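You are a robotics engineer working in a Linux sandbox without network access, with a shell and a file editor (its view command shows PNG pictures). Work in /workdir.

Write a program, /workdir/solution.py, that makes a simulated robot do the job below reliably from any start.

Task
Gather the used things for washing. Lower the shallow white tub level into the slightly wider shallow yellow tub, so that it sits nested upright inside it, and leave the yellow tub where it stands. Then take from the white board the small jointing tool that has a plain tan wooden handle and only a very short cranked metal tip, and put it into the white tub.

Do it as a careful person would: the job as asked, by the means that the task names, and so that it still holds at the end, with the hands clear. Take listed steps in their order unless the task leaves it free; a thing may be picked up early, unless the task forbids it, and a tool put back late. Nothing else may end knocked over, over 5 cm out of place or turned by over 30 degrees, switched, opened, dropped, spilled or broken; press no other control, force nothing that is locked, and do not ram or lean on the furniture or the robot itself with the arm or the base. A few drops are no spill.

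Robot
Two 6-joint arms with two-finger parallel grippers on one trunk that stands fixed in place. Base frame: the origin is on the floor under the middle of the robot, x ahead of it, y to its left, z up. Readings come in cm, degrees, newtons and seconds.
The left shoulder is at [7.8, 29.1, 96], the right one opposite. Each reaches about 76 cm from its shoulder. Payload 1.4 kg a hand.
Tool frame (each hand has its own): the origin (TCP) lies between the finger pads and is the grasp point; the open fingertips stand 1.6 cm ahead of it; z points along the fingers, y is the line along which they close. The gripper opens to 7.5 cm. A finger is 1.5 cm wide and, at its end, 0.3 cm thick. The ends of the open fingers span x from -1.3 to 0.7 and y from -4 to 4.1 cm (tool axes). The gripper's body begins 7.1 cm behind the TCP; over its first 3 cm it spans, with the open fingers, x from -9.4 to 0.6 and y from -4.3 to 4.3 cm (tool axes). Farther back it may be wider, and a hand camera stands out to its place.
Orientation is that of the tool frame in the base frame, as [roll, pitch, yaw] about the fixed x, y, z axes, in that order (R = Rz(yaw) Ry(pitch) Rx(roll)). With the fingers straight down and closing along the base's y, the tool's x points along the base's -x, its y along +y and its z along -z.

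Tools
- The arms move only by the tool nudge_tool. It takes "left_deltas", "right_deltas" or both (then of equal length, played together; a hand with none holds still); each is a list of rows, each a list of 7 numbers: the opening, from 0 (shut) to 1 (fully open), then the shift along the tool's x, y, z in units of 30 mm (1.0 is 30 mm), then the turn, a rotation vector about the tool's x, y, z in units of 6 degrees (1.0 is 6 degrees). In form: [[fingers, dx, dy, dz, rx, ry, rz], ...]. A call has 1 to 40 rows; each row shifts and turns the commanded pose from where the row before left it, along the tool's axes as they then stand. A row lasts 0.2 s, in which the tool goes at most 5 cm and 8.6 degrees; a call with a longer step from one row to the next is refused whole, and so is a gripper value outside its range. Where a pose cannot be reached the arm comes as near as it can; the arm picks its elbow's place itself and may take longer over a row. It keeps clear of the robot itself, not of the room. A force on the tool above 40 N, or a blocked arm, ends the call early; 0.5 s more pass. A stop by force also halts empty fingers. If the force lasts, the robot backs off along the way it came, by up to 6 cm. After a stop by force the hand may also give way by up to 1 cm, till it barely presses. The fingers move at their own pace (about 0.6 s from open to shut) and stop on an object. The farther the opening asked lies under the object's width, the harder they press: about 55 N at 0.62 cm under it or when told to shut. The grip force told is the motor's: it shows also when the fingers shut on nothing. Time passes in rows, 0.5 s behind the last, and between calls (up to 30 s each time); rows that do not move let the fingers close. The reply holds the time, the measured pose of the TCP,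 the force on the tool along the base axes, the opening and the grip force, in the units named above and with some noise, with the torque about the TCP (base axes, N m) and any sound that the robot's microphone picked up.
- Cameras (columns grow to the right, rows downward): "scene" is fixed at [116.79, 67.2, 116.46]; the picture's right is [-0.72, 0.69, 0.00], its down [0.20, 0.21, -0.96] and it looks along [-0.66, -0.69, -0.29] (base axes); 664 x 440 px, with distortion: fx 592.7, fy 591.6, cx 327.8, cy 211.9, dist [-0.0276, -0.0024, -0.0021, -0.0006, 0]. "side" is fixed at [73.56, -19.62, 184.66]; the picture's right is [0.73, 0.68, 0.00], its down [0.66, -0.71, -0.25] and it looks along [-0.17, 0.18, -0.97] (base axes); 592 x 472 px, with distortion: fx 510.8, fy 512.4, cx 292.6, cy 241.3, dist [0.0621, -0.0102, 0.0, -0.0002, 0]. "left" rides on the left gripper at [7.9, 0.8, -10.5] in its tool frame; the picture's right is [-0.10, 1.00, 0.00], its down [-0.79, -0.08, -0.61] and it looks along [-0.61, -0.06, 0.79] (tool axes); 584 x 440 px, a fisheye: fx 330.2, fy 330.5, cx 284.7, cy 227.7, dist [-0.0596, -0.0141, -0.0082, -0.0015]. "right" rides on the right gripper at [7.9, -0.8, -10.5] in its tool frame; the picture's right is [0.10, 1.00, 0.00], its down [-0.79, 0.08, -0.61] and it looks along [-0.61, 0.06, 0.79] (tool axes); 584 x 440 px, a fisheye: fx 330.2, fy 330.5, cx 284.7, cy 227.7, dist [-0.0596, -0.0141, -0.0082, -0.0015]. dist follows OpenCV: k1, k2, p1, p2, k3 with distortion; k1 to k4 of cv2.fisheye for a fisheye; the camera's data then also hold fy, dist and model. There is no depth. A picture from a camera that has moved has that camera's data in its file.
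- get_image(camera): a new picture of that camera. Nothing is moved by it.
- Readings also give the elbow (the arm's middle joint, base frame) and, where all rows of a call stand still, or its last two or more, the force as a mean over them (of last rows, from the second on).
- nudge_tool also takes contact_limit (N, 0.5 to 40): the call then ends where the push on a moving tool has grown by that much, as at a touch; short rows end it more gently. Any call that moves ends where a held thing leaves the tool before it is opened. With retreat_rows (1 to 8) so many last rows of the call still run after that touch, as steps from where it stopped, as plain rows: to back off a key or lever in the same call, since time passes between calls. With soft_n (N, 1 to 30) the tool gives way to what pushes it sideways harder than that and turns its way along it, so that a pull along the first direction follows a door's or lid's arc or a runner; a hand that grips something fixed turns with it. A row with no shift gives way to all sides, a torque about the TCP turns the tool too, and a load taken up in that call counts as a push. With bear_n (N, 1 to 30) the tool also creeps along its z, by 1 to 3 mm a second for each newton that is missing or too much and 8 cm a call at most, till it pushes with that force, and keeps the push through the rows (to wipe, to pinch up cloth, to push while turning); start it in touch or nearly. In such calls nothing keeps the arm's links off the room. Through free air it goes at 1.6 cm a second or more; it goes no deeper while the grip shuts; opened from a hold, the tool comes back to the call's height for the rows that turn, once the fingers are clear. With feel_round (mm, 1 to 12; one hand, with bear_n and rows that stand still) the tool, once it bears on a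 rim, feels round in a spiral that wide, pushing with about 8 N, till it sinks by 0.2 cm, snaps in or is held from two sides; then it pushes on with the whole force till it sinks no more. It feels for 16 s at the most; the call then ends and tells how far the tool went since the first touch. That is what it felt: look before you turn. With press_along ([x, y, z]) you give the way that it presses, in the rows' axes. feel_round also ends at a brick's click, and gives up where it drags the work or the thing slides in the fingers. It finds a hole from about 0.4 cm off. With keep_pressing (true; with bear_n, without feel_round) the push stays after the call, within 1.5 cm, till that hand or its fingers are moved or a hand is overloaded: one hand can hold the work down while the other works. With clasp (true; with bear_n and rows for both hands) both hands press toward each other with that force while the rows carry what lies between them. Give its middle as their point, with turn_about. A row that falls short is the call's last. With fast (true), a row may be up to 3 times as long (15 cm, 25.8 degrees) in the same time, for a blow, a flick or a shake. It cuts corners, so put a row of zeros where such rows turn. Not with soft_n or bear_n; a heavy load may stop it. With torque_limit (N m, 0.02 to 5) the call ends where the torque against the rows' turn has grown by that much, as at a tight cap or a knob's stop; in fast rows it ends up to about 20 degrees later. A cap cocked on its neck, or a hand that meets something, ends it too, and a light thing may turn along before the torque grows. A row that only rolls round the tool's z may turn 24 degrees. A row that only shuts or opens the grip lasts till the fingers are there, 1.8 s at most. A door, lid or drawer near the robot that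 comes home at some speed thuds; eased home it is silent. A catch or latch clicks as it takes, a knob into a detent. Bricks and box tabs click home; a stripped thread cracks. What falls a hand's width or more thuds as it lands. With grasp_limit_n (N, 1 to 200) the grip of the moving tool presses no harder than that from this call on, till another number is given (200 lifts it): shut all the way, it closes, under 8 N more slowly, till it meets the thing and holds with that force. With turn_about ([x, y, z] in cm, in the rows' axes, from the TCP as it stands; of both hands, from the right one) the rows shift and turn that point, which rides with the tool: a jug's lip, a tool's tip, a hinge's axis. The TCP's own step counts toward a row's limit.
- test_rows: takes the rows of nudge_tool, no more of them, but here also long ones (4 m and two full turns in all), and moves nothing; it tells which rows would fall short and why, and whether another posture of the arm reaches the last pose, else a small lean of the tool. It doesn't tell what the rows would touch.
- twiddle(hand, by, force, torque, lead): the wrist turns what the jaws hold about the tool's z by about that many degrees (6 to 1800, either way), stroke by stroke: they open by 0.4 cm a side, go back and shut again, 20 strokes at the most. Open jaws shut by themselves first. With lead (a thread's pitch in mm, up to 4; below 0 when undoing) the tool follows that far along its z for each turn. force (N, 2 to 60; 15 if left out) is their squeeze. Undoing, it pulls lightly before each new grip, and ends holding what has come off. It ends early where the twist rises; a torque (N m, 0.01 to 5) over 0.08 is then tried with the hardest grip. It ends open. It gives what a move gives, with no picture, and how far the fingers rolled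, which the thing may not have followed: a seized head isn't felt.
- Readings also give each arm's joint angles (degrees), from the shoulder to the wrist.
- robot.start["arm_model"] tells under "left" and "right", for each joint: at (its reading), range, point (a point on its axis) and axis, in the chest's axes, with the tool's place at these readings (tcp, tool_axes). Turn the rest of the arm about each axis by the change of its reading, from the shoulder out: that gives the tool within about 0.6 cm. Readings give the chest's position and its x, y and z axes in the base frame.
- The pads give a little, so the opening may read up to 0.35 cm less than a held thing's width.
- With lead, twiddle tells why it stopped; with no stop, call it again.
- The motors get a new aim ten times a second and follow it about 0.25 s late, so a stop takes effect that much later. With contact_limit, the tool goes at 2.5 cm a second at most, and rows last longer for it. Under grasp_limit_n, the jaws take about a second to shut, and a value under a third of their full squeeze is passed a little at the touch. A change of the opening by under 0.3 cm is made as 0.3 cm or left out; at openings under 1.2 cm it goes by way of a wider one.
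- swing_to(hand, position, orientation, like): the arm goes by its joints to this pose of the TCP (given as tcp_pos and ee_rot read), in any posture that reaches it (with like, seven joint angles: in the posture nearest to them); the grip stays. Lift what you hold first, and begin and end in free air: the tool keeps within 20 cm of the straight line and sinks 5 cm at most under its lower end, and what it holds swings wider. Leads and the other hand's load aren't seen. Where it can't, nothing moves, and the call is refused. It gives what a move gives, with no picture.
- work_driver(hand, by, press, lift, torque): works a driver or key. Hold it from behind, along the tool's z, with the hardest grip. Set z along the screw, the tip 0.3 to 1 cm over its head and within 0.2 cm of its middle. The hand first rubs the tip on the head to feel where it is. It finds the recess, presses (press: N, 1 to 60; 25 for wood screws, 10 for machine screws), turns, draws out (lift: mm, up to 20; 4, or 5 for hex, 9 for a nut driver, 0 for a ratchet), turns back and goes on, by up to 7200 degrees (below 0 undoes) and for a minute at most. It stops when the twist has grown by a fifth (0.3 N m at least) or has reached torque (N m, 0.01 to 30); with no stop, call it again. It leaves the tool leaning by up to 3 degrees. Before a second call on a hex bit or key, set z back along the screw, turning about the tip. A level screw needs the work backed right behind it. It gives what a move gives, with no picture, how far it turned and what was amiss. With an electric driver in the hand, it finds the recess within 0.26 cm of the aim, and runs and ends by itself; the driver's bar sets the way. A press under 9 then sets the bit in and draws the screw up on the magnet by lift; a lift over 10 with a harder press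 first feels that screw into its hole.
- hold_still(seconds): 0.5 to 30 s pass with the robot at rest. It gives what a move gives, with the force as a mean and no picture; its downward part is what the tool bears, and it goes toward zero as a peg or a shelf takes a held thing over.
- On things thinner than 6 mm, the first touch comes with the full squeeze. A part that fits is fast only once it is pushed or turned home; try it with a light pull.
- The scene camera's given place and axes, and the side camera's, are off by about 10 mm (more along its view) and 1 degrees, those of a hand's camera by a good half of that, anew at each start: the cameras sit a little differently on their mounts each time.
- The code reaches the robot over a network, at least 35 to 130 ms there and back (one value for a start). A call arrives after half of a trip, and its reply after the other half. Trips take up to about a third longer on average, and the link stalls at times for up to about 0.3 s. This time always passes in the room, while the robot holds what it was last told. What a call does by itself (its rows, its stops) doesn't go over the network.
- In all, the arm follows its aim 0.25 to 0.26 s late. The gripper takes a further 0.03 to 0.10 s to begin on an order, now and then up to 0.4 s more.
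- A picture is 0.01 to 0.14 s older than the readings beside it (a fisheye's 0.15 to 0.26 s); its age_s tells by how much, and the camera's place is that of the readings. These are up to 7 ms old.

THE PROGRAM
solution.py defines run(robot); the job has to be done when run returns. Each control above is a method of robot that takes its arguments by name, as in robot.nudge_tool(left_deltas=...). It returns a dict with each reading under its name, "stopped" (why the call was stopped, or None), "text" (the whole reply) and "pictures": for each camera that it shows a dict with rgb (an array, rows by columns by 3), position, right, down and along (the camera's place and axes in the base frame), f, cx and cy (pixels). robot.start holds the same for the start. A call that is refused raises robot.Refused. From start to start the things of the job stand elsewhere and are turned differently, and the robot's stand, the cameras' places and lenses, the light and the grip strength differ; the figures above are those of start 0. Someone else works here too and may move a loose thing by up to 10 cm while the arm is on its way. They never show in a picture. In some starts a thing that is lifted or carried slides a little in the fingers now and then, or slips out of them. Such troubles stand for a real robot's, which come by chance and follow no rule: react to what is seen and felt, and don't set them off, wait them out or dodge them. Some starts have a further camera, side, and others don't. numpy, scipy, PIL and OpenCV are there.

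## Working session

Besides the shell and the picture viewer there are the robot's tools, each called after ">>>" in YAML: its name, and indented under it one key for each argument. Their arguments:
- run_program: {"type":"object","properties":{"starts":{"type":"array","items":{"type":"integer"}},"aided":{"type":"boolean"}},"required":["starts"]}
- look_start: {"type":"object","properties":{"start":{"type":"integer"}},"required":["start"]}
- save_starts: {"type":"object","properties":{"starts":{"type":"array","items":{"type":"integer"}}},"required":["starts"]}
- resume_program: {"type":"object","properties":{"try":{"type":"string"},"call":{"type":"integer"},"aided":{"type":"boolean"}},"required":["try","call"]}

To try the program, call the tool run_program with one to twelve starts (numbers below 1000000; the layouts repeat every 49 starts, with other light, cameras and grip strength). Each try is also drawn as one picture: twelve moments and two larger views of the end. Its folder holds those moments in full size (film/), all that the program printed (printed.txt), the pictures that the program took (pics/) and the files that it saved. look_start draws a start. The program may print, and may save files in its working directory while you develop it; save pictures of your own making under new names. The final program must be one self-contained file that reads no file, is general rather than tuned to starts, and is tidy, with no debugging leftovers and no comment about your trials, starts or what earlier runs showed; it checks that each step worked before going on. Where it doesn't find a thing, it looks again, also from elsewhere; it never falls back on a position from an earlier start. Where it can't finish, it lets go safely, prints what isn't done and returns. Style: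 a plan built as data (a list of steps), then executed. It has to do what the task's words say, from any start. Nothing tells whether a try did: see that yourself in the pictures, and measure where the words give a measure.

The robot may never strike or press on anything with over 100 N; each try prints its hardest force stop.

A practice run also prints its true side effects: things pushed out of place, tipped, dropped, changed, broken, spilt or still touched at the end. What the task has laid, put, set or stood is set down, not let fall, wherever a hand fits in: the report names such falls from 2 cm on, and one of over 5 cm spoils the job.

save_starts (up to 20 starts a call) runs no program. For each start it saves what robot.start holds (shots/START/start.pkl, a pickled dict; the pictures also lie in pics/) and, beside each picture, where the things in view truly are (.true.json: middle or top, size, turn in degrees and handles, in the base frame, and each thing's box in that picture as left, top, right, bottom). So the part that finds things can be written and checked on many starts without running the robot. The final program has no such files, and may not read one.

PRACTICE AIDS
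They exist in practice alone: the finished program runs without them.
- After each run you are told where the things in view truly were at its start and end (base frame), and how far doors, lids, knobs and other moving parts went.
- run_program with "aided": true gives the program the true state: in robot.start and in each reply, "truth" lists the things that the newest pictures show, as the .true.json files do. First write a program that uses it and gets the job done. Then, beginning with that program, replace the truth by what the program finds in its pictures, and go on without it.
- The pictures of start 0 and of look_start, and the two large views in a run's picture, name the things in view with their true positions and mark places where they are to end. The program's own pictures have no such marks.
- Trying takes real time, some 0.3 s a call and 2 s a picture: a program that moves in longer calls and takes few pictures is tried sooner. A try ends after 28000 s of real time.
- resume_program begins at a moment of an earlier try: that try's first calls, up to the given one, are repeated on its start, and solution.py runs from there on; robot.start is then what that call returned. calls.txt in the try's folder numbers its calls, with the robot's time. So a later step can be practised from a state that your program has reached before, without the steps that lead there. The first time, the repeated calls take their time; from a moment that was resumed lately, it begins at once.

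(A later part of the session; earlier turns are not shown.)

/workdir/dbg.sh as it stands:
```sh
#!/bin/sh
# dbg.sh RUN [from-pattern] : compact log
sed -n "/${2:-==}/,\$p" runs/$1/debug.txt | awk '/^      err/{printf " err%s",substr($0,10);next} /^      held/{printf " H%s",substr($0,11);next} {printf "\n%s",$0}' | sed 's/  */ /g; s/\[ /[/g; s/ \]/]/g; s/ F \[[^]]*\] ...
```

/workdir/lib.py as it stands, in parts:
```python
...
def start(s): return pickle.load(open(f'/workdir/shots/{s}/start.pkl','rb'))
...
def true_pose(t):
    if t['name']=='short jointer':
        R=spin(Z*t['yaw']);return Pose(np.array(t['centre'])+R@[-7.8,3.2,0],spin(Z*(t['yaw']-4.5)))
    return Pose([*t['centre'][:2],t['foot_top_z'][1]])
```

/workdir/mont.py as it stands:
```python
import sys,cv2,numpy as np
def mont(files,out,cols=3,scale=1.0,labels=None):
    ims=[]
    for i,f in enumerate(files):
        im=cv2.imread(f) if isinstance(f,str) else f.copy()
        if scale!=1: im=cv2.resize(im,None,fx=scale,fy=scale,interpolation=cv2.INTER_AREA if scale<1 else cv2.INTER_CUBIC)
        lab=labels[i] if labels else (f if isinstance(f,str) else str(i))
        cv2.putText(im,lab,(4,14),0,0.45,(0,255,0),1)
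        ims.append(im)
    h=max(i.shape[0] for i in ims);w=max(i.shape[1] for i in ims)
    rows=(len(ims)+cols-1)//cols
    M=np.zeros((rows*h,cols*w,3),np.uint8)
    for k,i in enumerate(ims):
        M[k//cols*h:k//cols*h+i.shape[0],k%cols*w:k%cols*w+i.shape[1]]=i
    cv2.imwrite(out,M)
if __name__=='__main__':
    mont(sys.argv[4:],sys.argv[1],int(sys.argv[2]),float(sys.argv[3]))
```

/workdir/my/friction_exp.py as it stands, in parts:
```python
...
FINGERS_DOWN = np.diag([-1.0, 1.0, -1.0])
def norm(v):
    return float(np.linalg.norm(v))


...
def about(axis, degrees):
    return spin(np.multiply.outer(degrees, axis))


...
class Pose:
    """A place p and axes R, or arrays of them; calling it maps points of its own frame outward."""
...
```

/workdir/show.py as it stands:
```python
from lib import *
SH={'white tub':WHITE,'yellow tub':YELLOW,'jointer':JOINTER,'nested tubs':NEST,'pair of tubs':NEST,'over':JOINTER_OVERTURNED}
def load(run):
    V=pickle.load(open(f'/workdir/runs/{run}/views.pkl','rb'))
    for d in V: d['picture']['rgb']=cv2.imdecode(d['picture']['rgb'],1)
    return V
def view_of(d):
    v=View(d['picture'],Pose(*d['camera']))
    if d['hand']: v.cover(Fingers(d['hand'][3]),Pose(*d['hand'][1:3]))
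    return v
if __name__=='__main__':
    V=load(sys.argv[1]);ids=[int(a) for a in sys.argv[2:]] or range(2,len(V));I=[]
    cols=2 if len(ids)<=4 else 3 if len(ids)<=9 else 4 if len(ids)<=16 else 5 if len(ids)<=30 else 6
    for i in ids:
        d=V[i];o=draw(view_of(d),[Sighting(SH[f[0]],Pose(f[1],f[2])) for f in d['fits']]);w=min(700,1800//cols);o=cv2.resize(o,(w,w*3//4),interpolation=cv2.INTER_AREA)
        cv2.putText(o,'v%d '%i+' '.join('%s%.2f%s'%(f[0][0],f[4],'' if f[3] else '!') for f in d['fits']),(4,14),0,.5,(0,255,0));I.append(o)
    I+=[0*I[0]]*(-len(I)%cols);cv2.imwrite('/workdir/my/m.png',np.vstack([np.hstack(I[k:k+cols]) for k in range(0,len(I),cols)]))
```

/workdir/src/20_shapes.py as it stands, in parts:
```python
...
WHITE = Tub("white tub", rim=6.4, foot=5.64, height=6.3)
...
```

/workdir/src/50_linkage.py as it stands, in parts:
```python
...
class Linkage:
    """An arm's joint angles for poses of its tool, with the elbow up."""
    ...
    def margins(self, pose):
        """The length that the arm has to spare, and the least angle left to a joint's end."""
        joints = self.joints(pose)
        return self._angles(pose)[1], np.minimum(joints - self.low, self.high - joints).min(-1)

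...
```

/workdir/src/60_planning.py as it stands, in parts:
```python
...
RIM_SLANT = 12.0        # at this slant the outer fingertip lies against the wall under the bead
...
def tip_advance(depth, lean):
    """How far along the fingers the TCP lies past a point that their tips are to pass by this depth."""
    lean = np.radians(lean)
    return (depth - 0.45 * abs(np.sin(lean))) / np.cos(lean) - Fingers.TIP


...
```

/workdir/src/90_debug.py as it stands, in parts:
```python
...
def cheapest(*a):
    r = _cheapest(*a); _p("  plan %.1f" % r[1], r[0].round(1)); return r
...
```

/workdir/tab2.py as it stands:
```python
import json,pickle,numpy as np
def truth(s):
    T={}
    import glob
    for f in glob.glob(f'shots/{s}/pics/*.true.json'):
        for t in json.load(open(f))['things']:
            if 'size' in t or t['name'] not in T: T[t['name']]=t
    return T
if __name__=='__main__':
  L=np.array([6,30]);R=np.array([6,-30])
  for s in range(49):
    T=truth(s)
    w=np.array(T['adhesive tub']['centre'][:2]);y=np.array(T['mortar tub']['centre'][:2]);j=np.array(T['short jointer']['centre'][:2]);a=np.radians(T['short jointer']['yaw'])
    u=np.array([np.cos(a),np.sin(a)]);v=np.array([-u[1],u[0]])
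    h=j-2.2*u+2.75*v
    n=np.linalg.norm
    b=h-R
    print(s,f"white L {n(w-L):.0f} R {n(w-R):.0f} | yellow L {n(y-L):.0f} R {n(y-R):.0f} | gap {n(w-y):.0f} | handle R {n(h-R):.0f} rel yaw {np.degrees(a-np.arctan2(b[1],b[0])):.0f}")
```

```bash
cd /workdir && cat src/30_view.py src/40_finding.py; cat mm.py ed.py
```

```text
# ---------------------------------------------------------------- pictures

class View:
    """One picture with its camera, and the thin edges in it with their directions."""

    def __init__(self, picture, camera=None):
        self.rgb = picture["rgb"]
        self.camera = camera or self.camera_of(picture)
        self.focal = np.array([picture["f"], picture.get("fy", picture["f"])], float)
        self.centre = np.array([picture["cx"], picture["cy"]], float)
        self.lens = np.array(picture.get("dist", np.zeros(5)), float)
        self.fisheye = picture.get("model") == "fisheye"
        self.shade = cv2.GaussianBlur((self.rgb / 255.0).astype(np.float32) ** 0.6, (0, 0), 0.8)
        self.marks = {"edge": self._edges(), "line": self._lines()}
        self.clear = np.zeros(self.rgb.shape[:2], np.uint8)
        self.clear[3:-3, 3:-3] = 1
        if self.fisheye:
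            rows, cols = np.indices(self.clear.shape)
            self.clear[np.hypot(cols - self.centre[0], rows - self.centre[1]) > 0.93 * self.focal[0]] = 0
        self._blurred = {}

    @staticmethod
    def camera_of(picture):
        u, _, vt = np.linalg.svd(np.array([picture[k] for k in ("right", "down", "along")], float).T)
        return Pose(picture["position"], u @ vt)

    @staticmethod
    def _beside(image, a, b, distance):
        """The image's values on both sides of each pixel, across the direction that (a, b) encodes."""
        normal = np.arctan2(b, a) / 2
        rows, cols = np.indices(image.shape, np.float32)
        return [cv2.remap(image, cols + d * np.cos(normal), rows + d * np.sin(normal), cv2.INTER_LINEAR,
                          borderMode=cv2.BORDER_REPLICATE) for d in (distance, -distance)]

    def _edges(self):
        """Per pixel: an edge's strength (0 to 1) times the cosine and sine of twice its normal's angle."""
        gx, gy = cv2.Sobel(self.shade, -1, 1, 0) / 8, cv2.Sobel(self.shade, -1, 0, 1) / 8
        a, b = (gx * gx - gy * gy).mean(2), (2 * gx * gy).mean(2)
        power = np.hypot(a, b)
        crest = np.maximum(*self._beside(power, a, b, 1.0)) <= power
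        return np.dstack([a, b]) * (crest / (power + 0.011 ** 2))[..., None]

    def _lines(self):
        """The same for thin lines: dark ones on a bright ground and bright ones on a dark ground."""
        grey = self.shade.mean(2)
        ground, smooth = np.sign(cv2.blur(grey, (21, 21)) - 0.4), cv2.GaussianBlur(grey, (0, 0), 1.6)
        xx, xy, yy = (ground * cv2.Sobel(smooth, -1, 2 - n, n) for n in range(3))
        a, b = xx - yy, 2 * xy
        bend = xx + yy + np.hypot(a, b)
        crest = np.maximum(*self._beside(bend, a, b, 1.0)) <= bend
        depth = excess(np.minimum(*(ground * (side - grey) for side in self._beside(grey, a, b, 5.0))))
        return unit(np.dstack([a, b])).astype(np.float32) * (crest * depth ** 2 / (depth ** 2 + 0.06 ** 2))[..., None]

    def project(self, points):
        x, y, z = np.moveaxis((points - self.camera.p) @ self.camera.R, -1, 0)
        k = self.lens
        if self.fisheye:
            r = np.hypot(x, y) + 1e-9
            t = np.minimum(np.arctan2(r, z), 1.25)
            t2 = t * t
            gain = t * (1 + t2 * (k[0] + t2 * (k[1] + t2 * (k[2] + t2 * k[3])))) / r
            return np.stack([x * gain, y * gain], -1) * self.focal + self.centre
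        z = np.maximum(z, 1e-3)
        x, y = np.clip(x / z, -1.2, 1.2), np.clip(y / z, -1.2, 1.2)
        r2 = x * x + y * y
        gain = 1 + r2 * (k[0] + r2 * (k[1] + r2 * k[4]))
        return np.stack([x * gain + 2 * k[2] * x * y + k[3] * (r2 + 2 * x * x),
                         y * gain + k[2] * (r2 + 2 * y * y) + 2 * k[3] * x * y], -1) * self.focal + self.centre

    def pixels_per_cm(self, points):
        return self.focal[0] / np.linalg.norm(points - self.camera.p, axis=-1)

    @staticmethod
    def sample(image, pixels):
        flat = pixels.reshape(-1, 2).astype(np.float32)
        grid = np.resize(flat, (len(flat) // 1024 + 1, 1024, 2))
        values = cv2.remap(image, grid, None, cv2.INTER_LINEAR).reshape(grid.size // 2, -1)[:len(flat)]
        return values.reshape(pixels.shape[:-1] + image.shape[2:])

    def within(self, points):
        pixels = self.project(points)
        return ((pixels > 0) & (pixels < self.rgb.shape[1::-1])).all(-1)

    def shows(self, points):
        return self.sample(self.clear, self.project(points)) > 0

    def cover(self, shape, pose):
        """Leave out of account what a shape hides."""
        for points in shape.hulls():
            hull = cv2.convexHull(self.project(pose(points)).round().astype(np.int32))
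            cv2.fillConvexPoly(self.clear, hull, 0)
            cv2.polylines(self.clear, [hull], True, 0, 6)
        self._blurred = {}

    def trace(self, points, directions):
        """Pixels of outline points, and the outline's unit normals there."""
        pixels = self.project(points)
        return pixels, unit(self.project(points + 0.05 * directions) - pixels)[..., ::-1] * [1, -1]

    def support(self, points, directions, blur, mark="edge"):
        """For each point, how well an edge or line of its direction lies within the blur (up to 1)."""
        blur = max(1.2, round(2 * blur) / 2)
        if (mark, blur) not in self._blurred:
            marks = self.marks[mark] * self.clear[..., None]
            self._blurred[mark, blur] = cv2.GaussianBlur(marks, (0, 0), blur) * 2.5 * blur
        pixels, n = self.trace(points, directions)
        found = self.sample(self._blurred[mark, blur], pixels)
        return np.minimum(found[..., 0] * (n[..., 0] ** 2 - n[..., 1] ** 2)
                          + found[..., 1] * 2 * n[..., 0] * n[..., 1], 1.0)

    def nearest_edges(self, pixels, normals):
        """The strongest step in colour close along each normal, and whether there is one."""
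        offsets = np.arange(-2.5, 2.6, 0.25)
        ahead, behind = (self.sample(self.shade, pixels[:, None] + (offsets + d)[:, None] * normals[:, None])
                         for d in (0.6, -0.6))
        step = np.linalg.norm(ahead - behind, axis=-1)
        best = step.argmax(1)
        found = (best > 0) & (best < len(offsets) - 1) & (step.max(1) > 0.02)
        return pixels + offsets[best, None] * normals, found & (self.sample(self.clear, pixels) > 0)


@dataclass
class Sighting:
    """Where a shape lies, how well its outline fits, what share of that is in view, and the verdict on it."""
    shape: object
    pose: Pose
    score: float = 0.0
    seen: float = 0.0
    merit: float = 0.0

    @property
    def middle(self):
        return self.pose(self.shape.middle)


def fit(view, shape, guess, shift, turn):
    """Fit a shape's outline to the edges. shift and turn say how far off the guess may be along its axes."""
    spread = np.r_[np.broadcast_to(shift, 3), np.broadcast_to(turn, 3)] + 1e-3
    pivot = shape.middle
    rng = np.random.default_rng(0)

    def pose_at(x):
        R = spin(x[..., 3:])
        return guess @ Pose(pivot + x[..., :3] - R @ pivot, R)

    def outline_at(x):
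        return shape.outline(pose_at(x).inverse()(view.camera.p))

    x, cover = np.zeros(6), np.diag(spread ** 2)
    widest = np.clip(0.3 * spread[:3].max() * view.pixels_per_cm(guess(pivot)), 1.5, 7.0)
    for blur, count in zip(np.geomspace(widest, 1.2, 8), (1500, 600, 400, 300, 250, 250, 200, 200)):
        points, directions = outline_at(x)
        tries = np.vstack([x, rng.multivariate_normal(x, cover, count)])
        poses = pose_at(tries)
        merit = view.support(poses(points), poses.turn(directions), blur).mean(1) - 0.002 * ((tries / spread) ** 2).sum(1)
        best = tries[np.argsort(-merit)[:25]]
        x, cover = best.mean(0), 1.5 * np.cov(best.T) + np.diag((0.02 * spread) ** 2)
    for _ in range(3):
        points, directions = outline_at(x)
        pixels, normals = view.trace(pose_at(x)(points), pose_at(x).turn(directions))
        edges, found = view.nearest_edges(pixels, normals)

        def misses(x):
            return np.r_[((view.project(pose_at(x)(points)) - edges) * normals).sum(1)[found], 0.5 * x / spread]

        x = least_squares(misses, x, loss="soft_l1", f_scale=0.4, x_scale=spread, max_nfev=12).x
    pose = pose_at(x)
    shown = view.shows(pose(points))
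    score = view.support(pose(points), pose.turn(directions), 1.2)[shown].sum() / max(shown.sum(), 10)
    return Sighting(shape, pose, float(score), float(shown.mean()))


# ---------------------------------------------------------------- finding things in a picture

def rods_support(view, poses, rods, blur):
    centres, directions, radii = rods
    directions = np.broadcast_to(poses.turn(directions), poses.p.shape[:-1] + directions.shape)
    return view.support(*rod_edges(poses(centres), directions, radii, view.camera.p), blur).mean(-1)


def peaks(places, merits, apart, count):
    """Indices of the best places, each some way from the better ones."""
    left, kept = np.argsort(-merits)[:200 * count], []
    while len(left) and len(kept) < count:
        kept.append(left[0])
        left = left[np.linalg.norm(places[left] - places[left[0]], axis=1) > apart]
    return kept


def places_in_view(view, centre, radius, steepness):
    """A grid on a level disc, as far as the camera sees it from above."""
    ticks = np.arange(-radius, radius, 0.6)
    offsets = np.stack(np.meshgrid(ticks, ticks, [0.0]), -1).reshape(-1, 3)
    places = centre + offsets[np.linalg.norm(offsets, axis=1) <= radius]
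    return places[view.within(places) & (unit(view.camera.p - places)[:, 2] > steepness)]


def whiteness(view, pose):
    """About 1.15 for the inside of a white tub and 0.6 for a yellow one, in warm light and in cold."""
    spots = pose(np.vstack([Tub.RING[::4] * r - Z * 0.7 for r in (1.5, 3.0, 4.5)]))
    red, green, blue = view.sample(view.rgb, view.project(spots))[view.shows(spots)].T + 2.0
    return float(np.median(red * blue / green ** 2 * (green / 100) ** 0.35)) if len(green) > 8 else None


def tub_match(view, found):
    return found.score - excess(0.25, found.seen)


def tub_likeness(view, found):
    """The match, less what speaks for the other tub."""
    sign, colour = -1 if found.shape is YELLOW else 1, whiteness(view, found.pose)
    return tub_match(view, found) - 0.07 - (0.1 if colour is None else 3 * excess(0.03, sign * (colour - 0.9)))


def tub_guesses(view, tub, centre, radius):
    """Try the outline at all places of a disc, and some way above and below it where that looks different."""
    eye = view.camera.p
    step = max(0.8, 0.07 * (eye - centre)[2])
    heights = np.arange(-int(4.1 / step), int(4.1 / step) + 1) * step
    places = np.vstack([places_in_view(view, centre + Z * height, radius, 0.1) for height in heights])
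    distances = np.linalg.norm(eye - places, axis=1)
    aspects = (4 * np.log(distances)).round() + 100 * (8 * unit(eye - places)[:, 2]).round()
    merits = np.zeros(len(places))
    for alike in (aspects == aspect for aspect in np.unique(aspects)):
        poses = Pose(places[alike], about(Z, bearing(eye - places[alike])))
        points, directions = tub.outline(poses[0].inverse()(eye))
        few, blur = slice(None, None, len(points) // 30), np.clip(0.35 * view.pixels_per_cm(poses.p[0]), 1.5, 7.0)
        merits[alike] = view.support(poses(points[few]), poses.turn(directions[few]), round(blur)).mean(-1)
    return [Sighting(tub, Pose(places[i])) for i in peaks(places, merits, 3.0, 5)]


def line_support(view, poses, start, end, blur):
    points, directions = along_line([start, end], 4)
    directions = np.broadcast_to(poses.turn(directions), poses.p.shape[:-1] + directions.shape)
    return view.support(poses(points), directions, blur, "line").mean(-1)


def crank_support(view, shape, poses, blur):
    """How well wire is seen along the shank and along the tip."""
    elbow, corner, tip = shape.crank
    return [line_support(view, poses, 0.75 * elbow + 0.25 * corner, corner, blur),
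            line_support(view, poses, corner, tip, blur)]


def overlong(view, shape, poses, blur):
    """How well wire is seen beyond the end of the short tip."""
    _, corner, tip = shape.crank
    return excess(line_support(view, poses, tip + 0.3 * (tip - corner), tip + 0.9 * (tip - corner), blur), 0.1)


def mottling(view, pose):
    """How much a handle's brightness varies from spot to spot along it."""
    eye = pose.inverse()(view.camera.p)
    facing = about(X, np.degrees(np.arctan2(eye[2], eye[1])) + np.array([-30, -10, 10, 30])) @ Y
    spots = pose(np.outer(np.arange(1.5, 10.0, 0.4), X) + 1.2 * facing[:, None])
    shade, shown = view.sample(view.shade, view.project(spots)) + 0.03, view.shows(spots)
    bumps = abs(shade[:, 1:-1] * 2 / (shade[:, :-2] + shade[:, 2:]) - 1).mean(-1)[shown[:, :-2] & shown[:, 2:]]
    return float(np.percentile(bumps, 65)) if len(bumps) else 1.0


def jointer_match(view, found):
    """High only where the handle's sides and ends, the shank and the tip all fit, as far as they are in view."""
    eye = found.pose.inverse()(view.camera.p)
    (points, directions), *crank = found.shape.pieces(eye)
    butt, front, left = points[:, 0] < 0.45, points[:, 0] > 10.85, points @ np.cross(X, eye) > 0
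    side = ~butt & ~front
    parts = [(points[part], directions[part], "edge") for part in (butt, front, front, side & left, side & ~left)]
    parts += [(*part, "edge") for part in crank] + [(*along_line(found.shape.crank[1:], 5), "line")]
    scores = []
    for points, directions, mark in parts:
        shown = view.shows(found.pose(points))
        if shown.sum() >= 3:
            scores.append(view.support(found.pose(points[shown]), found.pose.turn(directions[shown]), 1.5, mark).mean())
    return np.mean(scores + sorted(scores)[:2]) - 0.03 * (len(parts) - len(scores)) if len(scores) > 3 else 0.0


def jointer_likeness(view, found):
    """The match, less what speaks for another tool or for no tool: a mottled handle, a long tip, a dark ground."""
    ground = np.median(view.sample(view.shade, view.project(found.pose(found.shape.crank[2] + 1.5 * Tub.RING[::6]))))
    return (jointer_match(view, found) - 15 * excess(mottling(view, found.pose), 0.014) - 0.1 * (ground < 0.6)
            - 0.3 * overlong(view, found.shape, found.pose, 2.5) - 0.05 * (found.shape is JOINTER_OVERTURNED))


def jointer_guesses(view, shape, centre, radius, count):
    """First any bent wire like the crank, then those with a handle on them, a little nearer or farther too."""
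    eye, corner = view.camera.p, shape.crank[1]
    places = places_in_view(view, centre - Z, radius + 7.0, 0.3)
    if not len(places):
        return []
    blur = min(7.0, 0.3 * np.median(view.pixels_per_cm(places)))
    turns = about(Z, np.arange(0, 360, 12.0))
    merits = np.array([np.minimum(*crank_support(view, shape, Pose(places - R @ corner, R), blur)) for R in turns])
    turn, place = np.unravel_index(np.argsort(-merits.ravel())[:600], merits.shape)
    twist, scale = np.reshape(np.meshgrid(np.arange(-6, 7, 3.0), [0.86, 0.93, 1.0, 1.07, 1.15]), (2, -1))
    R = (turns[turn, None] @ about(Z, twist)).reshape(-1, 3, 3)
    poses = Pose((eye + (places[place, None] - eye) * scale[:, None]).reshape(-1, 3) - R @ corner, R)
    handle = rods_support(view, poses, along_line([X, X * 10.5], 6) + (1.22,), 0.8 * blur)
    parts = np.array([handle, *crank_support(view, shape, poses, 0.8 * blur)])
    merits = parts.mean(0) + parts.min(0) + 0.5 * handle - 0.7 * overlong(view, shape, poses, 0.8 * blur)
    marks = view.project(poses(np.array([2 * X, corner]))).reshape(-1, 4)
    return [Sighting(shape, poses[i]) for i in peaks(marks, merits, 5 * blur, count)]


def best_fit(view, guesses, judge, shift, turn):
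    """Fit each guess; the one that is then judged best, if it is good enough."""
    fits = [fit(view, guess.shape, guess.pose, shift, turn) for guess in guesses]
    for found in fits:
        found.merit = float(judge(view, found))
    return max((found for found in fits if found.merit > 0.43), key=lambda found: found.merit, default=None)


def follow(view, last, slack=1.0):
    """Find a thing close to where it was last seen."""
    if isinstance(last.shape, Tub):
        return best_fit(view, [last], tub_match, 0.7 * slack, np.array([2.5, 2.5, 0]) * slack)
    return best_fit(view, [last], jointer_match, np.array([0.6, 0.5, 0.3]) * slack, 2.5 * slack)


def search(view, shape, centre, radius):
    """Look for a thing that rests level, with its middle on a disc."""
    if isinstance(shape, Tub):
        return best_fit(view, tub_guesses(view, shape, centre, radius), tub_likeness, 0.8, (3.5, 3.5, 0))
    guesses = jointer_guesses(view, JOINTER, centre, radius, 8) + jointer_guesses(view, JOINTER_OVERTURNED, centre, radius, 2)
    return best_fit(view, guesses, jointer_likeness, (0.6, 0.5, 0.3), 2.5)


from show import *
# mm.py run:id,id run:id ...
I=[]
for a in sys.argv[1:]:
    run,ids=a.split(':');run=glob.glob('runs/%s_start%s'%tuple(run.split('/')))[0][5:];V=load(run)
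    for i in map(int,ids.split(',')):
        d=V[i];o=draw(view_of(d),[Sighting(SH[f[0]],Pose(f[1],f[2])) for f in d['fits']]);I.append((o,'%s v%d '%(run[9:],i%len(V))+' '.join('%s%.2f%s'%(f[0][0],f[4],'' if f[3] else '!') for f in d['fits'])))
cols=min(len(I),3) if len(I)<=6 else 4 if len(I)<=16 else 5;w=min(520,1640//cols)
J=[]
for o,t in I: o=cv2.resize(o,(w,w*3//4),interpolation=cv2.INTER_AREA);cv2.putText(o,t,(4,w*3//4-6),0,.5,(0,255,0));J.append(o)
J+=[0*J[0]]*(-len(J)%cols);cv2.imwrite('my/m.png',np.vstack([np.hstack(J[k:k+cols]) for k in range(0,len(J),cols)]))
def sub(f,a,b):
    f=f if '/' in f else __import__('glob').glob('/workdir/src/%s*'%f)[0]
    s=open(f).read(); assert s.count(a)==1,(f,a,s.count(a)); open(f,'w').write(s.replace(a,b))
```

```bash
cd /workdir && ls runs | tail -12; ./dbg.sh 019_start0 "== find the tubs" | head -60; ./dbg.sh 019_start37 "== find the tubs" | head -40; cat t11.py
```

```text
017_start0
017_start12
017_start47
017_start9
018_start0
018_start47
018_start9
019_start0
019_start26
019_start32
019_start37
019_start47

== find the tubs
 v2 yellow tub OK of 5 like 0.78 sc 0.85 seen 1.00 [63.3 4.1 85.1] [-3 -2 -0] col 0.71
 plan 1.1 [32.4 29 1.1]
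 plan 0.7 [28 27.6 -0.5]
 #5 t12 l n14 [53.9 8 95.5] w 7.49 g 0.1 err [0.1 -0 -0] 0.5 m 2.8 31
 v4 yellow tub OK of 5 like 0.76 sc 0.83 seen 1.00 [63 5.7 82] [2 2 0] col 0.71
 v2 white tub OK of 5 like 0.67 sc 0.74 seen 1.00 [78.7 17.6 86.6] [2 -4 0] col 1.24
 plan 4.4 [45 42.1 1.1]
 plan 1.8 [38.6 31 -0.5]
 #7 t18 l n8 [63.4 19.9 93.7] w 7.49 g 0.2 err [-0.1 0 -0.7] 1.0 m 2.6 45
 v5 white tub OK of 5 like 0.66 sc 0.73 seen 1.00 [78.7 20.3 81.2] [1 2 0] col 1.19
== pick up the white tub
 plan 655.4 [0.6 58 -45 103.4 36.4]
 plan 3.1 [-0.7 58 8.3 -45.8 -23.3]
 #9 t22 l n8 [67.1 21.5 87] w 7.49 g 0.0 err [-0.1 -0.2 -0.7] 0.9 m 7.9 66
 v6 white tub OK of 5 like 0.50 sc 0.57 seen 1.00 [79.4 19.7 80.6] [-0 2 0] col 1.14
 #11 t27 l n10 [74.3 15 80.9] w 4.51 g 0.1 err [-0.2 0.2 -1.8] 1.6 m 0.8 32
 #12 t28 l n2 [74.2 14.9 81] w 4.51 g 0.0 err [-0.4 0.1 -1.7] 1.5 m 0.8 32
 #13 t30 l n2 [74.6 14.9 83.5] w 4.51 g 0.0 err [0.1 0 0.8] 0.8 m 0.8 32
 v7 white tub OK of 1 like 0.80 sc 0.80 seen 0.69 [79.6 18.9 81.2] [0 3 -0] col 0.80
 #15 t31 l n2 [74.9 14.4 83.9] w 4.51 g 0.1 the arm can't reach that far ['left hand out of reach, approached as far as the arm can: row 2 (row 2: the arm is stretched; s
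SETBACK the arm can't reach that far
 #16 t33 l n3 [74.2 13.9 86.8] w 4.51 g 0.1 err [-0.3 -0.1 -0.4] 0.7 m -0.1 12
== clear the view
 #17 t38 l n18 [29.8 35.9 101.4] w 4.51 g 0.0 err [-0.3 -0.6 -0.6] 0.8 m 12.1 8
== find the tubs
 v8 yellow tub OK of 5 like 0.73 sc 0.80 seen 1.00 [63.6 3.3 86.9] [2 0 0] col 0.72
 plan 1.1 [32.2 29 1]
 plan 0.8 [28.6 27.8 -0.5]
 #20 t44 l n14 [54 7.8 96.4] w 7.49 g 0.1 err [0.2 0.4 0.9] 1.3 m 2.8 32
 v10 yellow tub OK of 5 like 0.75 sc 0.82 seen 1.00 [62.9 5.7 82] [2 2 0] col 0.68
 v8 white tub OK of 5 like 0.65 sc 0.72 seen 1.00 [78.8 18.5 83.8] [2 -11 -0] col 1.28
 plan 4.6 [45 42.9 1.1]
 plan 1.8 [38.6 30.9 -0.6]
 #22 t50 l n8 [63.6 20.9 94.9] w 7.49 g 0.1 err [-0 0.2 0.5] 0.7 m 2.6 45
 v11 white tub OK of 5 like 0.65 sc 0.72 seen 1.00 [78.7 20.3 81.1] [1 2 0] col 1.27
== pick up the white tub
 plan 672.7 [1 58 -45 103.2 59.7]
 plan 3.1 [-1 58 8.4 -45.8 -22.8]
 #24 t54 l n8 [67.5 21.7 87.5] w 7.49 g 0.1 err [0.4 -0 -0.1] 0.4 m 8.0 66
 v12 white tub OK of 5 like 0.46 sc 0.53 seen 0.93 [79.3 19.6 80.6] [-0 2 -0] col 1.18
 #26 t58 l n10 [74.3 15.2 81.8] w 4.51 g 0.0 err [-0.2 0.3 -1] 0.7 m 0.8 32
 #27 t60 l n3 [74.5 15 82.2] w 4.51 g 0.1 err [-0 0.1 -0.5] 1.0 m 0.8 32
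 #28 t61 l n1 [74.5 14.7 83] w 4.51 g 0.1 err [-0 -0.1 0.3] 0.6 m 0.8 32
 v13 white tub OK of 1 like 0.84 sc 0.84 seen 0.69 [79.6 18.9 81.2] [0 3 -0] col 0.78
 #30 t63 l n2 [74.2 14.2 81.3] w 4.51 g 0.0 the arm can't reach that far ['left hand out of reach, approached as far as the arm can: row 2 (row 2: the arm is stretched; s
SETBACK the arm can't reach that far
 #31 t64 l n4 [74.6 13.3 87.9] w 4.51 g 0.1 err [0.7 -0.4 3.3] 3.8 m 0.1 17
 #32 t69 l n18 [29.8 35.8 102.1] w 4.51 g 0.0 err [-0.3 -0.6 0.1] 0.9 m 12.1 8


== find the tubs
 v2 yellow tub OK of 5 like 0.79 sc 0.86 seen 1.00 [61.7 8.3 83.9] [0 -0 0] col 0.74
 plan 1.3 [34 29.7 0.3]
 plan 0.5 [24 26.7 0]
 #5 t11 l n12 [53.4 12 95.6] w 7.49 g 0.1 err [0.2 0.4 0.1] 0.6 m 2.9 27
 v4 yellow tub OK of 5 like 0.78 sc 0.85 seen 1.00 [62.5 8.6 83.5] [0 -2 0] col 0.44
 v2 white tub OK of 5 like 0.69 sc 0.76 seen 1.00 [80.6 33.1 86.3] [-1 -9 -0] col 1.21
 plan 40.5 [45 50 0.4]
 plan 1.9 [39.1 31.2 -0.1]
 #7 t17 l n10 [64.8 32.3 94.2] w 7.49 g 0.0 err [0.1 -0.2 0.1] 0.8 m 2.6 46
 v5 white tub OK of 5 like 0.72 sc 0.79 seen 1.00 [82.5 34.3 83.4] [2 -3 -0] col 1.21
== pick up the white tub
 plan 5367.2 [0.7 58 -45 108.2 40.6]
 plan 6.7 [-0.9 58 20.2 -45.8 -20.6]
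 #9 t21 l n8 [69.9 34 89.1] w 7.49 g 0.0 err [0.1 -0.4 -0] 0.4 m 7.2 67
 v6 white tub OK of 5 like 0.60 sc 0.67 seen 0.94 [82.4 34.4 83.6] [1 -4 -0] col 1.06
 #11 t25 l n9 [77.8 29.5 84.8] w 4.5 g 0.1 err [0.1 0.1 -0.3] 0.4 m 0.6 29
 #12 t27 l n2 [77.9 29.5 85.5] w 4.5 g 0.0 err [0.1 0.1 0.4] 0.1 m 0.6 29
 #13 t28 l n1 [77.8 29.5 85] w 4.5 g 0.0 err [0.1 0.1 -0.1] 0.4 m 0.6 29
 v7 white tub OK of 1 like 0.84 sc 0.84 seen 0.72 [82.6 33.9 83.5] [2 -2 0] col 0.76
 #15 t30 l n3 [77.8 29.1 84.1] w 4.5 g 0.1 the arm can't reach that far ['left hand out of reach, approached as far as the arm can: row 3 (row 3: the arm is stretched; sh
SETBACK the arm can't reach that far
 #16 t31 l n3 [77.3 28.2 87] w 4.5 g 0.0 err [-0.2 -0.2 -0.3] 0.9 m 0.0 17
== clear the view
 #17 t36 l n18 [30.5 36.1 101.9] w 4.5 g 0.1 err [0.4 -0.4 -0.1] 0.6 m 12.1 8
== find the tubs
 v8 yellow tub OK of 5 like 0.80 sc 0.87 seen 1.00 [61.7 8.3 83.8] [1 -0 0] col 0.72
 plan 1.3 [34 29.7 0.4]
 plan 0.5 [24 26.8 0]
 #20 t41 l n12 [53.7 12 95.4] w 7.49 g 0.1 err [0.5 0.5 -0.1] 1.4 m 2.8 27
 v10 yellow tub OK of 5 like 0.79 sc 0.86 seen 1.00 [62.5 8.5 83.5] [0 -2 0] col 0.41
 v8 white tub OK of 5 like 0.66 sc 0.73 seen 1.00 [80.6 33.2 86.3] [-3 -10 -0] col 1.19
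 plan 41.2 [45 50 0.4]
 plan 1.9 [39.2 31.2 -0]
 #22 t47 l n10 [64.6 32.7 93] w 7.49 g 0.1 err [-0.1 0.2 -1.1] 1.8 m 2.6 46
 v11 white tub OK of 5 like 0.71 sc 0.78 seen 1.00 [82.5 34.3 83.4] [2 -2 0] col 1.14
== pick up the white tub
 plan 5478.8 [0.7 58 -45 108.1 40.5]
 plan 7.3 [0.8 58 -21.3 52.8 -20.8]
from lib import *
import lib
from multiprocessing import Pool
np.set_printoptions(precision=0,suppress=True,linewidth=170)
_c=cheapest
def cheapest(*a):
    global last
    r=_c(*a);last=r[0];return r
lib.cheapest=cheapest
def one(s):
    T=truth(s);d=start(s);L={k:Linkage(d['arm_model'][k],np.array(d['chest position'])) for k in('left','right')}
    w,y,j=[true_pose(T[n]) for n in('adhesive tub','mortar tub','short jointer')];o=[]
    for k in L:
        c,g,*_=plan_tub(L[k],w,y);o.append((c,k,last,L[k].margins(w@g)[0],L[k].margins((w@g).raised(8.6))[0]))
    c,k,x,sp,sp2=min(o,key=lambda a:a[0])
    c2,g,op=plan_jointer(L['right'],Sighting(JOINTER,j),y.raised(.85));x2=last
    c3,p=plan_laying(L['right'],JOINTER,g,y.raised(.85))
    return '%2d %s %.1f %s sp %.1f %.1f | %.1f %s sp %.1f | %.1f sp %.1f drop %.1f %s'%(s,k[0],c,x[1:],sp,sp2,c2,x2[:4],L['right'].margins(j@g)[0],c3,L['right'].margins(y.raised(8)@p@g)[0],p(JOINTER.middle)[2]+2.5,last[:3])
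if __name__=='__main__':
    with Pool(2) as p: print('\n'.join(p.map(one,[int(a) for a in sys.argv[1:]] or range(49))))
```

```bash
cd /workdir && cat lib.py | head -40; ls shots | head -60 | tr '\n' ' '; cat > far.py <<'E'
from lib import *
np.set_printoptions(precision=1,suppress=True,linewidth=170)
for s in range(49):
    T=truth(s);d=start(s);L={k:Linkage(d['arm_model'][k],np.array(d['chest position'])) for k in('left','right')}
    w,y,j=[true_pose(T[n]) for n in('adhesive tub','mortar tub','short jointer')]
    print(s,'w',w.p,'y',y.p,'j',j.p,'dist w %.0f y %.0f'%(min(norm((w.p-l.base)[:2]) for l in L.values()),min(norm((y.p-l.base)[:2]) for l in L.values())), 'yR %.0f'%norm((y.p-L['right'].base)[:2]))
print(list(T))
E
python far.py
```

```text
import glob,pickle,json,sys,time
for _f in sorted(glob.glob('/workdir/src/[0-8]*.py')): exec(compile(open(_f).read(),_f,'exec'))
from mont import mont
from tab2 import truth
def tcp_of(r,side): return Pose(r[side+'_tcp_pos'],Rotation.from_euler('xyz',r[side+'_ee_rot'],degrees=True).as_matrix())
def start(s): return pickle.load(open(f'/workdir/shots/{s}/start.pkl','rb'))
def draw(v,sights,crop=False,z=1,g=.75,size=None):
    o=(255*(v.rgb[...,::-1]/255.)**g).astype(np.uint8)
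    U=[v.project(s.pose(s.shape.outline(s.pose.inverse()(v.camera.p))[0])) for s in sights if s is not None]
    x0=y0=0
    if crop and U:
        A=np.vstack(U);x0,y0=np.clip(A.min(0)-15,0,[o.shape[1]-20,o.shape[0]-20]).astype(int);x1,y1=np.maximum(A.max(0)+15,[x0+20,y0+20]).astype(int);o=o[y0:y1,x0:x1]
    if size: z=size/max(o.shape[:2])
    o=cv2.resize(o,None,fx=z,fy=z,interpolation=cv2.INTER_CUBIC)
    for k,u in enumerate(U):
        for p in (u-[x0,y0]+.5)*z-.5: cv2.circle(o,tuple(p.round().astype(int).tolist()),1,[(0,0,255),(0,255,0),(255,0,255),(0,255,255)][k%4],-1)
    return o
_M={}
def mount(s,side):
    if (s,side) not in _M:
        d=start(s);v=View(d['pictures'][side]);T=tcp_of(d,side)
        _M[s,side]=fit(v,Fingers(d[side+"_width"]),T,.6,.4).pose.inverse()@v.camera
    return _M[s,side]
def handview(s,side,r,pic):
    T=tcp_of(r,side);v=View(pic,T@mount(s,side))
    v.cover(Fingers(r[side+'_width']),T)
    return v
def true_pose(t):
    if t['name']=='short jointer':
        R=spin(Z*t['yaw']);return Pose(np.array(t['centre'])+R@[-7.8,3.2,0],spin(Z*(t['yaw']-4.5)))
    return Pose([*t['centre'][:2],t['foot_top_z'][1]])
0 1 10 11 12 13 14 15 16 17 18 19 2 20 21 22 23 24 25 26 27 28 29 3 30 31 32 33 34 35 36 37 38 39 4 40 41 42 43 44 45 46 47 48 49 5 50 51 52 53 54 55 56 57 58 59 6 7 8 9 0 w [79.  19.3 82.6] y [63.   4.7 83.1] j [ 54.6 -32.3  79.2] dist w 74 y 62 yR 67
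1 w [53.5 12.5 82.6] y [48.5 -9.  83.1] j [ 54.6 -32.3  79.2] dist w 51 y 47 yR 47
2 w [65.  15.2 82.6] y [41.7 -0.1 83.1] j [ 58.1 -28.8  79.2] dist w 61 y 47 yR 47
3 w [64.4 28.8 82.6] y [55.8  5.9 83.1] j [ 47.5 -32.3  79.2] dist w 58 y 55 yR 61
4 w [62.2 16.4 82.6] y [44.3 -7.6 83.1] j [ 54.6 -32.3  79.2] dist w 58 y 44 yR 44
5 w [73.1 24.8 82.6] y [57.4  9.3 83.1] j [ 58.1 -28.8  79.2] dist w 67 y 55 yR 65
6 w [69.4 14.8 82.6] y [40.  -3.4 83.1] j [ 51.1 -35.8  79.2] dist w 65 y 43 yR 43
7 w [71.9 23.4 82.6] y [60.3  8.3 83.1] j [ 51.1 -28.8  79.2] dist w 66 y 58 yR 66
8 w [81.7 30.9 82.6] y [60.5 22.  83.1] j [ 51.1 -28.8  79.2] dist w 76 y 55 yR 75
9 w [62.4 21.1 82.6] y [44.8  4.  83.1] j [ 54.6 -25.2  79.2] dist w 57 y 47 yR 52
10 w [63.4 26.2 82.6] y [47.6  5.7 83.1] j [ 51.1 -28.8  79.2] dist w 58 y 48 yR 55
11 w [75.7 34.3 82.6] y [63.8  9.7 83.1] j [ 54.6 -32.3  79.2] dist w 70 y 61 yR 70
12 w [63.4 11.9 82.6] y [49.6 -4.8 83.1] j [ 54.6 -32.3  79.2] dist w 60 y 50 yR 50
13 w [65.5 21.  82.6] y [43.9 -8.5 83.1] j [ 47.5 -25.2  79.2] dist w 60 y 44 yR 44
14 w [66.1  7.6 82.6] y [49.4 -3.5 83.1] j [ 51.1 -35.8  79.2] dist w 64 y 51 yR 51
15 w [78.2 29.3 82.6] y [61.3  9.6 83.1] j [ 58.1 -28.8  79.2] dist w 72 y 59 yR 68
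16 w [65.6 25.6 82.6] y [55.2  3.  83.1] j [ 47.5 -32.3  79.2] dist w 60 y 56 yR 59
17 w [69.7 16.  82.6] y [45.1 -7.2 83.1] j [ 47.5 -32.3  79.2] dist w 65 y 45 yR 45
18 w [80.5 23.1 82.6] y [51.3 11.8 83.1] j [ 54.6 -25.2  79.2] dist w 75 y 49 yR 62
19 w [62.9 15.8 82.6] y [44.9  5.9 83.1] j [ 47.5 -32.3  79.2] dist w 59 y 46 yR 53
20 w [61.4 14.4 82.6] y [45.4 -3.4 83.1] j [ 54.6 -25.2  79.2] dist w 58 y 48 yR 48
21 w [79.4 29.3 82.6] y [61.2  7.3 83.1] j [ 54.6 -32.3  79.2] dist w 73 y 60 yR 67
22 w [65.9 21.5 82.6] y [49.3 -8.8 83.1] j [ 54.6 -32.3  79.2] dist w 60 y 48 yR 48
23 w [48.6 24.2 82.6] y [ 39.5 -18.9  83.1] j [ 71.4 -29.2  79.2] dist w 43 y 35 yR 35
24 w [70.1 29.9 82.6] y [55.5  4.7 83.1] j [ 54.6 -32.3  79.2] dist w 64 y 56 yR 60
25 w [58.1 21.3 82.6] y [43.4  7.5 83.1] j [ 47.5 -32.3  79.2] dist w 53 y 44 yR 53
26 w [45.6 28.6 82.6] y [ 46.6 -10.6  83.1] j [ 66.4 -44.2  79.2] dist w 40 y 45 yR 45
27 w [74.2 24.3 82.6] y [44.   2.1 83.1] j [ 51.1 -35.8  79.2] dist w 68 y 47 yR 50
28 w [70.6  9.1 82.6] y [40.3  2.8 83.1] j [ 47.5 -32.3  79.2] dist w 68 y 44 yR 47
29 w [68.7 32.1 82.6] y [44.3  7.1 83.1] j [ 51.1 -28.8  79.2] dist w 63 y 45 yR 53
30 w [58.5 26.8 82.6] y [45.7 -1.4 83.1] j [ 51.1 -28.8  79.2] dist w 53 y 49 yR 49
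31 w [70.7 23.5 82.6] y [56.1 10.3 83.1] j [ 47.5 -32.3  79.2] dist w 65 y 54 yR 64
32 w [53.3 26.2 82.6] y [38.8 -6.3 83.1] j [ 71.4 -39.2  79.2] dist w 47 y 40 yR 40
33 w [67.5 22.6 82.6] y [52.   4.  83.1] j [ 51.1 -28.8  79.2] dist w 62 y 53 yR 57
34 w [55.1 26.5 82.6] y [37.9  1.8 83.1] j [ 47.5 -25.2  79.2] dist w 49 y 43 yR 45
35 w [81.5 28.1 82.6] y [51.8  8.2 83.1] j [ 47.5 -32.3  79.2] dist w 76 y 51 yR 60
36 w [67.5 18.5 82.6] y [55.4  3.1 83.1] j [ 51.1 -28.8  79.2] dist w 63 y 56 yR 59
37 w [82.2 34.2 82.6] y [62.1  9.1 83.1] j [ 54.6 -32.3  79.2] dist w 76 y 60 yR 68
38 w [63.6 22.3 82.6] y [48.3  4.2 83.1] j [ 51.1 -28.8  79.2] dist w 58 y 50 yR 54
39 w [72.1 35.4 82.6] y [56.1  8.3 83.1] j [ 47.5 -32.3  79.2] dist w 66 y 55 yR 63
40 w [68.4 32.4 82.6] y [54.  11.  83.1] j [ 51.1 -28.8  79.2] dist w 62 y 52 yR 63
41 w [71.  33.8 82.6] y [52.8 25.2 83.1] j [ 51.1 -21.7  79.2] dist w 65 y 47 yR 72
42 w [61.5 20.9 82.6] y [45.4  7.6 83.1] j [ 54.6 -25.2  79.2] dist w 56 y 45 yR 54
43 w [70.4 23.3 82.6] y [48.3  9.  83.1] j [ 51.1 -28.8  79.2] dist w 65 y 47 yR 58
44 w [59.5 11.3 82.6] y [37.3 -1.6 83.1] j [ 47.5 -32.3  79.2] dist w 57 y 42 yR 42
45 w [79.1 35.9 82.6] y [44.   7.5 83.1] j [ 47.5 -32.3  79.2] dist w 73 y 44 yR 53
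46 w [43.6 18.2 82.6] y [ 34.7 -17.4  83.1] j [ 66.4 -34.2  79.2] dist w 39 y 31 yR 31
47 w [73.5 32.6 82.6] y [53.2  4.  83.1] j [ 54.6 -32.3  79.2] dist w 68 y 54 yR 58
48 w [65.8 18.7 82.6] y [53.5 -2.1 83.1] j [ 58.1 -28.8  79.2] dist w 61 y 55 yR 55
['adhesive tub', 'mortar tub', 'short jointer']
```

View /workdir/start0/pics/000_scene.png

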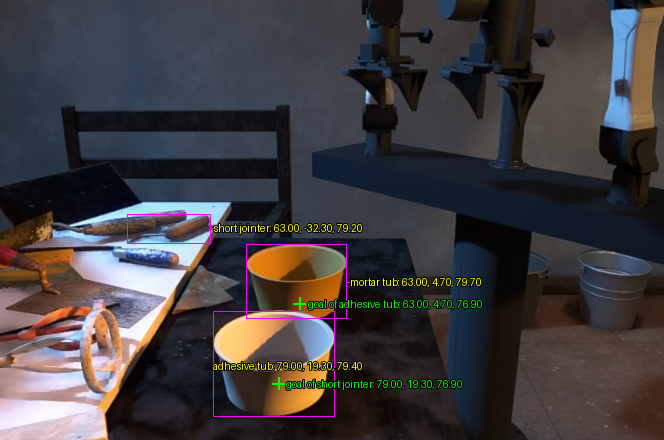

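```bash
cd /workdir && cat > far2.py <<'E'
from lib import *
np.set_printoptions(precision=1,suppress=True,linewidth=170)
def rg(heading, side, lean, skew, depth):
    R = about(Z, skew) @ about(X, -side * RIM_SLANT) @ about(Y, -lean) @ FINGERS_DOWN
    wall = np.multiply.outer(side, Y) * (WHITE.rim - 0.25) - Z * depth / 2
    return Pose(R=about(Z, heading)) @ Pose(wall + R[..., 2] * tip_advance(depth / 2, lean)[..., None], R)
for s in (37,8,0,15,11,47):
    T=truth(s);d=start(s);L=Linkage(d['arm_model']['left'],np.array(d['chest position']))
    w,y,j=[true_pose(T[n]) for n in('adhesive tub','mortar tub','short jointer')]
    o=[]
    for depth,sk,ln in ((2.5,0,44),(2.5,0,50),(2.5,0,58),(2.5,20,58),(1.5,0,58),(1.5,20,58),(1.5,35,58),(1.5,50,58),(1.5,35,62)):
        x,c=cheapest(lambda side,skew,take:-L.margins(w@rg(take,np.sign(side),ln+0*skew,skew,depth))[0],(-1,1),(-sk-.01,sk+.01),(-150,150))
        o.append('%.1f/%d/%d: %.1f(%d)'%(depth,sk,ln,-c,x[2]))
    print(s,' '.join(o))
print(L.links,L.shoulder,L.wrist,L.base,L.low,L.high)
E
python far2.py
```

```text
37 2.5/0/44: -5.5(43) 2.5/0/50: -3.8(39) 2.5/0/58: -2.0(36) 2.5/20/58: -0.3(51) 1.5/0/58: -1.3(35) 1.5/20/58: 0.4(50) 1.5/35/58: 1.3(62) 1.5/50/58: 2.0(73) 1.5/35/62: 2.3(60)
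8 2.5/0/44: -4.9(41) 2.5/0/50: -3.2(37) 2.5/0/58: -1.4(33) 2.5/20/58: 0.3(49) 1.5/0/58: -0.7(32) 1.5/20/58: 1.0(48) 1.5/35/58: 1.9(59) 1.5/50/58: 2.6(70) 1.5/35/62: 2.9(58)
0 2.5/0/44: -2.9(-48) 2.5/0/50: -1.3(-45) 2.5/0/58: 0.6(-41) 2.5/20/58: 2.2(-57) 1.5/0/58: 1.3(-40) 1.5/20/58: 2.9(-56) 1.5/35/58: 3.9(-67) 1.5/50/58: 4.6(-78) 1.5/35/62: 4.8(-66)
15 2.5/0/44: -1.4(-41) 2.5/0/50: 0.3(-37) 2.5/0/58: 2.2(-33) 2.5/20/58: 3.8(-49) 1.5/0/58: 2.8(-32) 1.5/20/58: 4.5(-48) 1.5/35/58: 5.4(-59) 1.5/50/58: 6.1(-70) 1.5/35/62: 6.4(-58)
11 2.5/0/44: 1.0(-36) 2.5/0/50: 2.6(-33) 2.5/0/58: 4.5(-29) 2.5/20/58: 6.2(-45) 1.5/0/58: 5.2(-28) 1.5/20/58: 6.9(-44) 1.5/35/58: 7.8(-55) 1.5/50/58: 8.5(-66) 1.5/35/62: 8.8(61)
47 2.5/0/44: 3.2(-38) 2.5/0/50: 4.9(-34) 2.5/0/58: 6.8(-30) 2.5/20/58: 8.4(-46) 1.5/0/58: 7.5(-29) 1.5/20/58: 9.1(-45) 1.5/35/58: 10.1(-56) 1.5/50/58: 10.8(-67) 1.5/35/62: 11.1(59)
[26.4 25.2  7.4] (2.000099023325942+95.98j) [ -4.4  -0.  -16.6] [ 6. 30.  0.] [-148.  -88.    2.  -88.    2. -118.] [173. 118. 175.  88. 178. 118.]
```

```bash
cd /workdir && python mm.py 019/0:5,6,7 019/37:5,6,7
```

```text
(no output)
```

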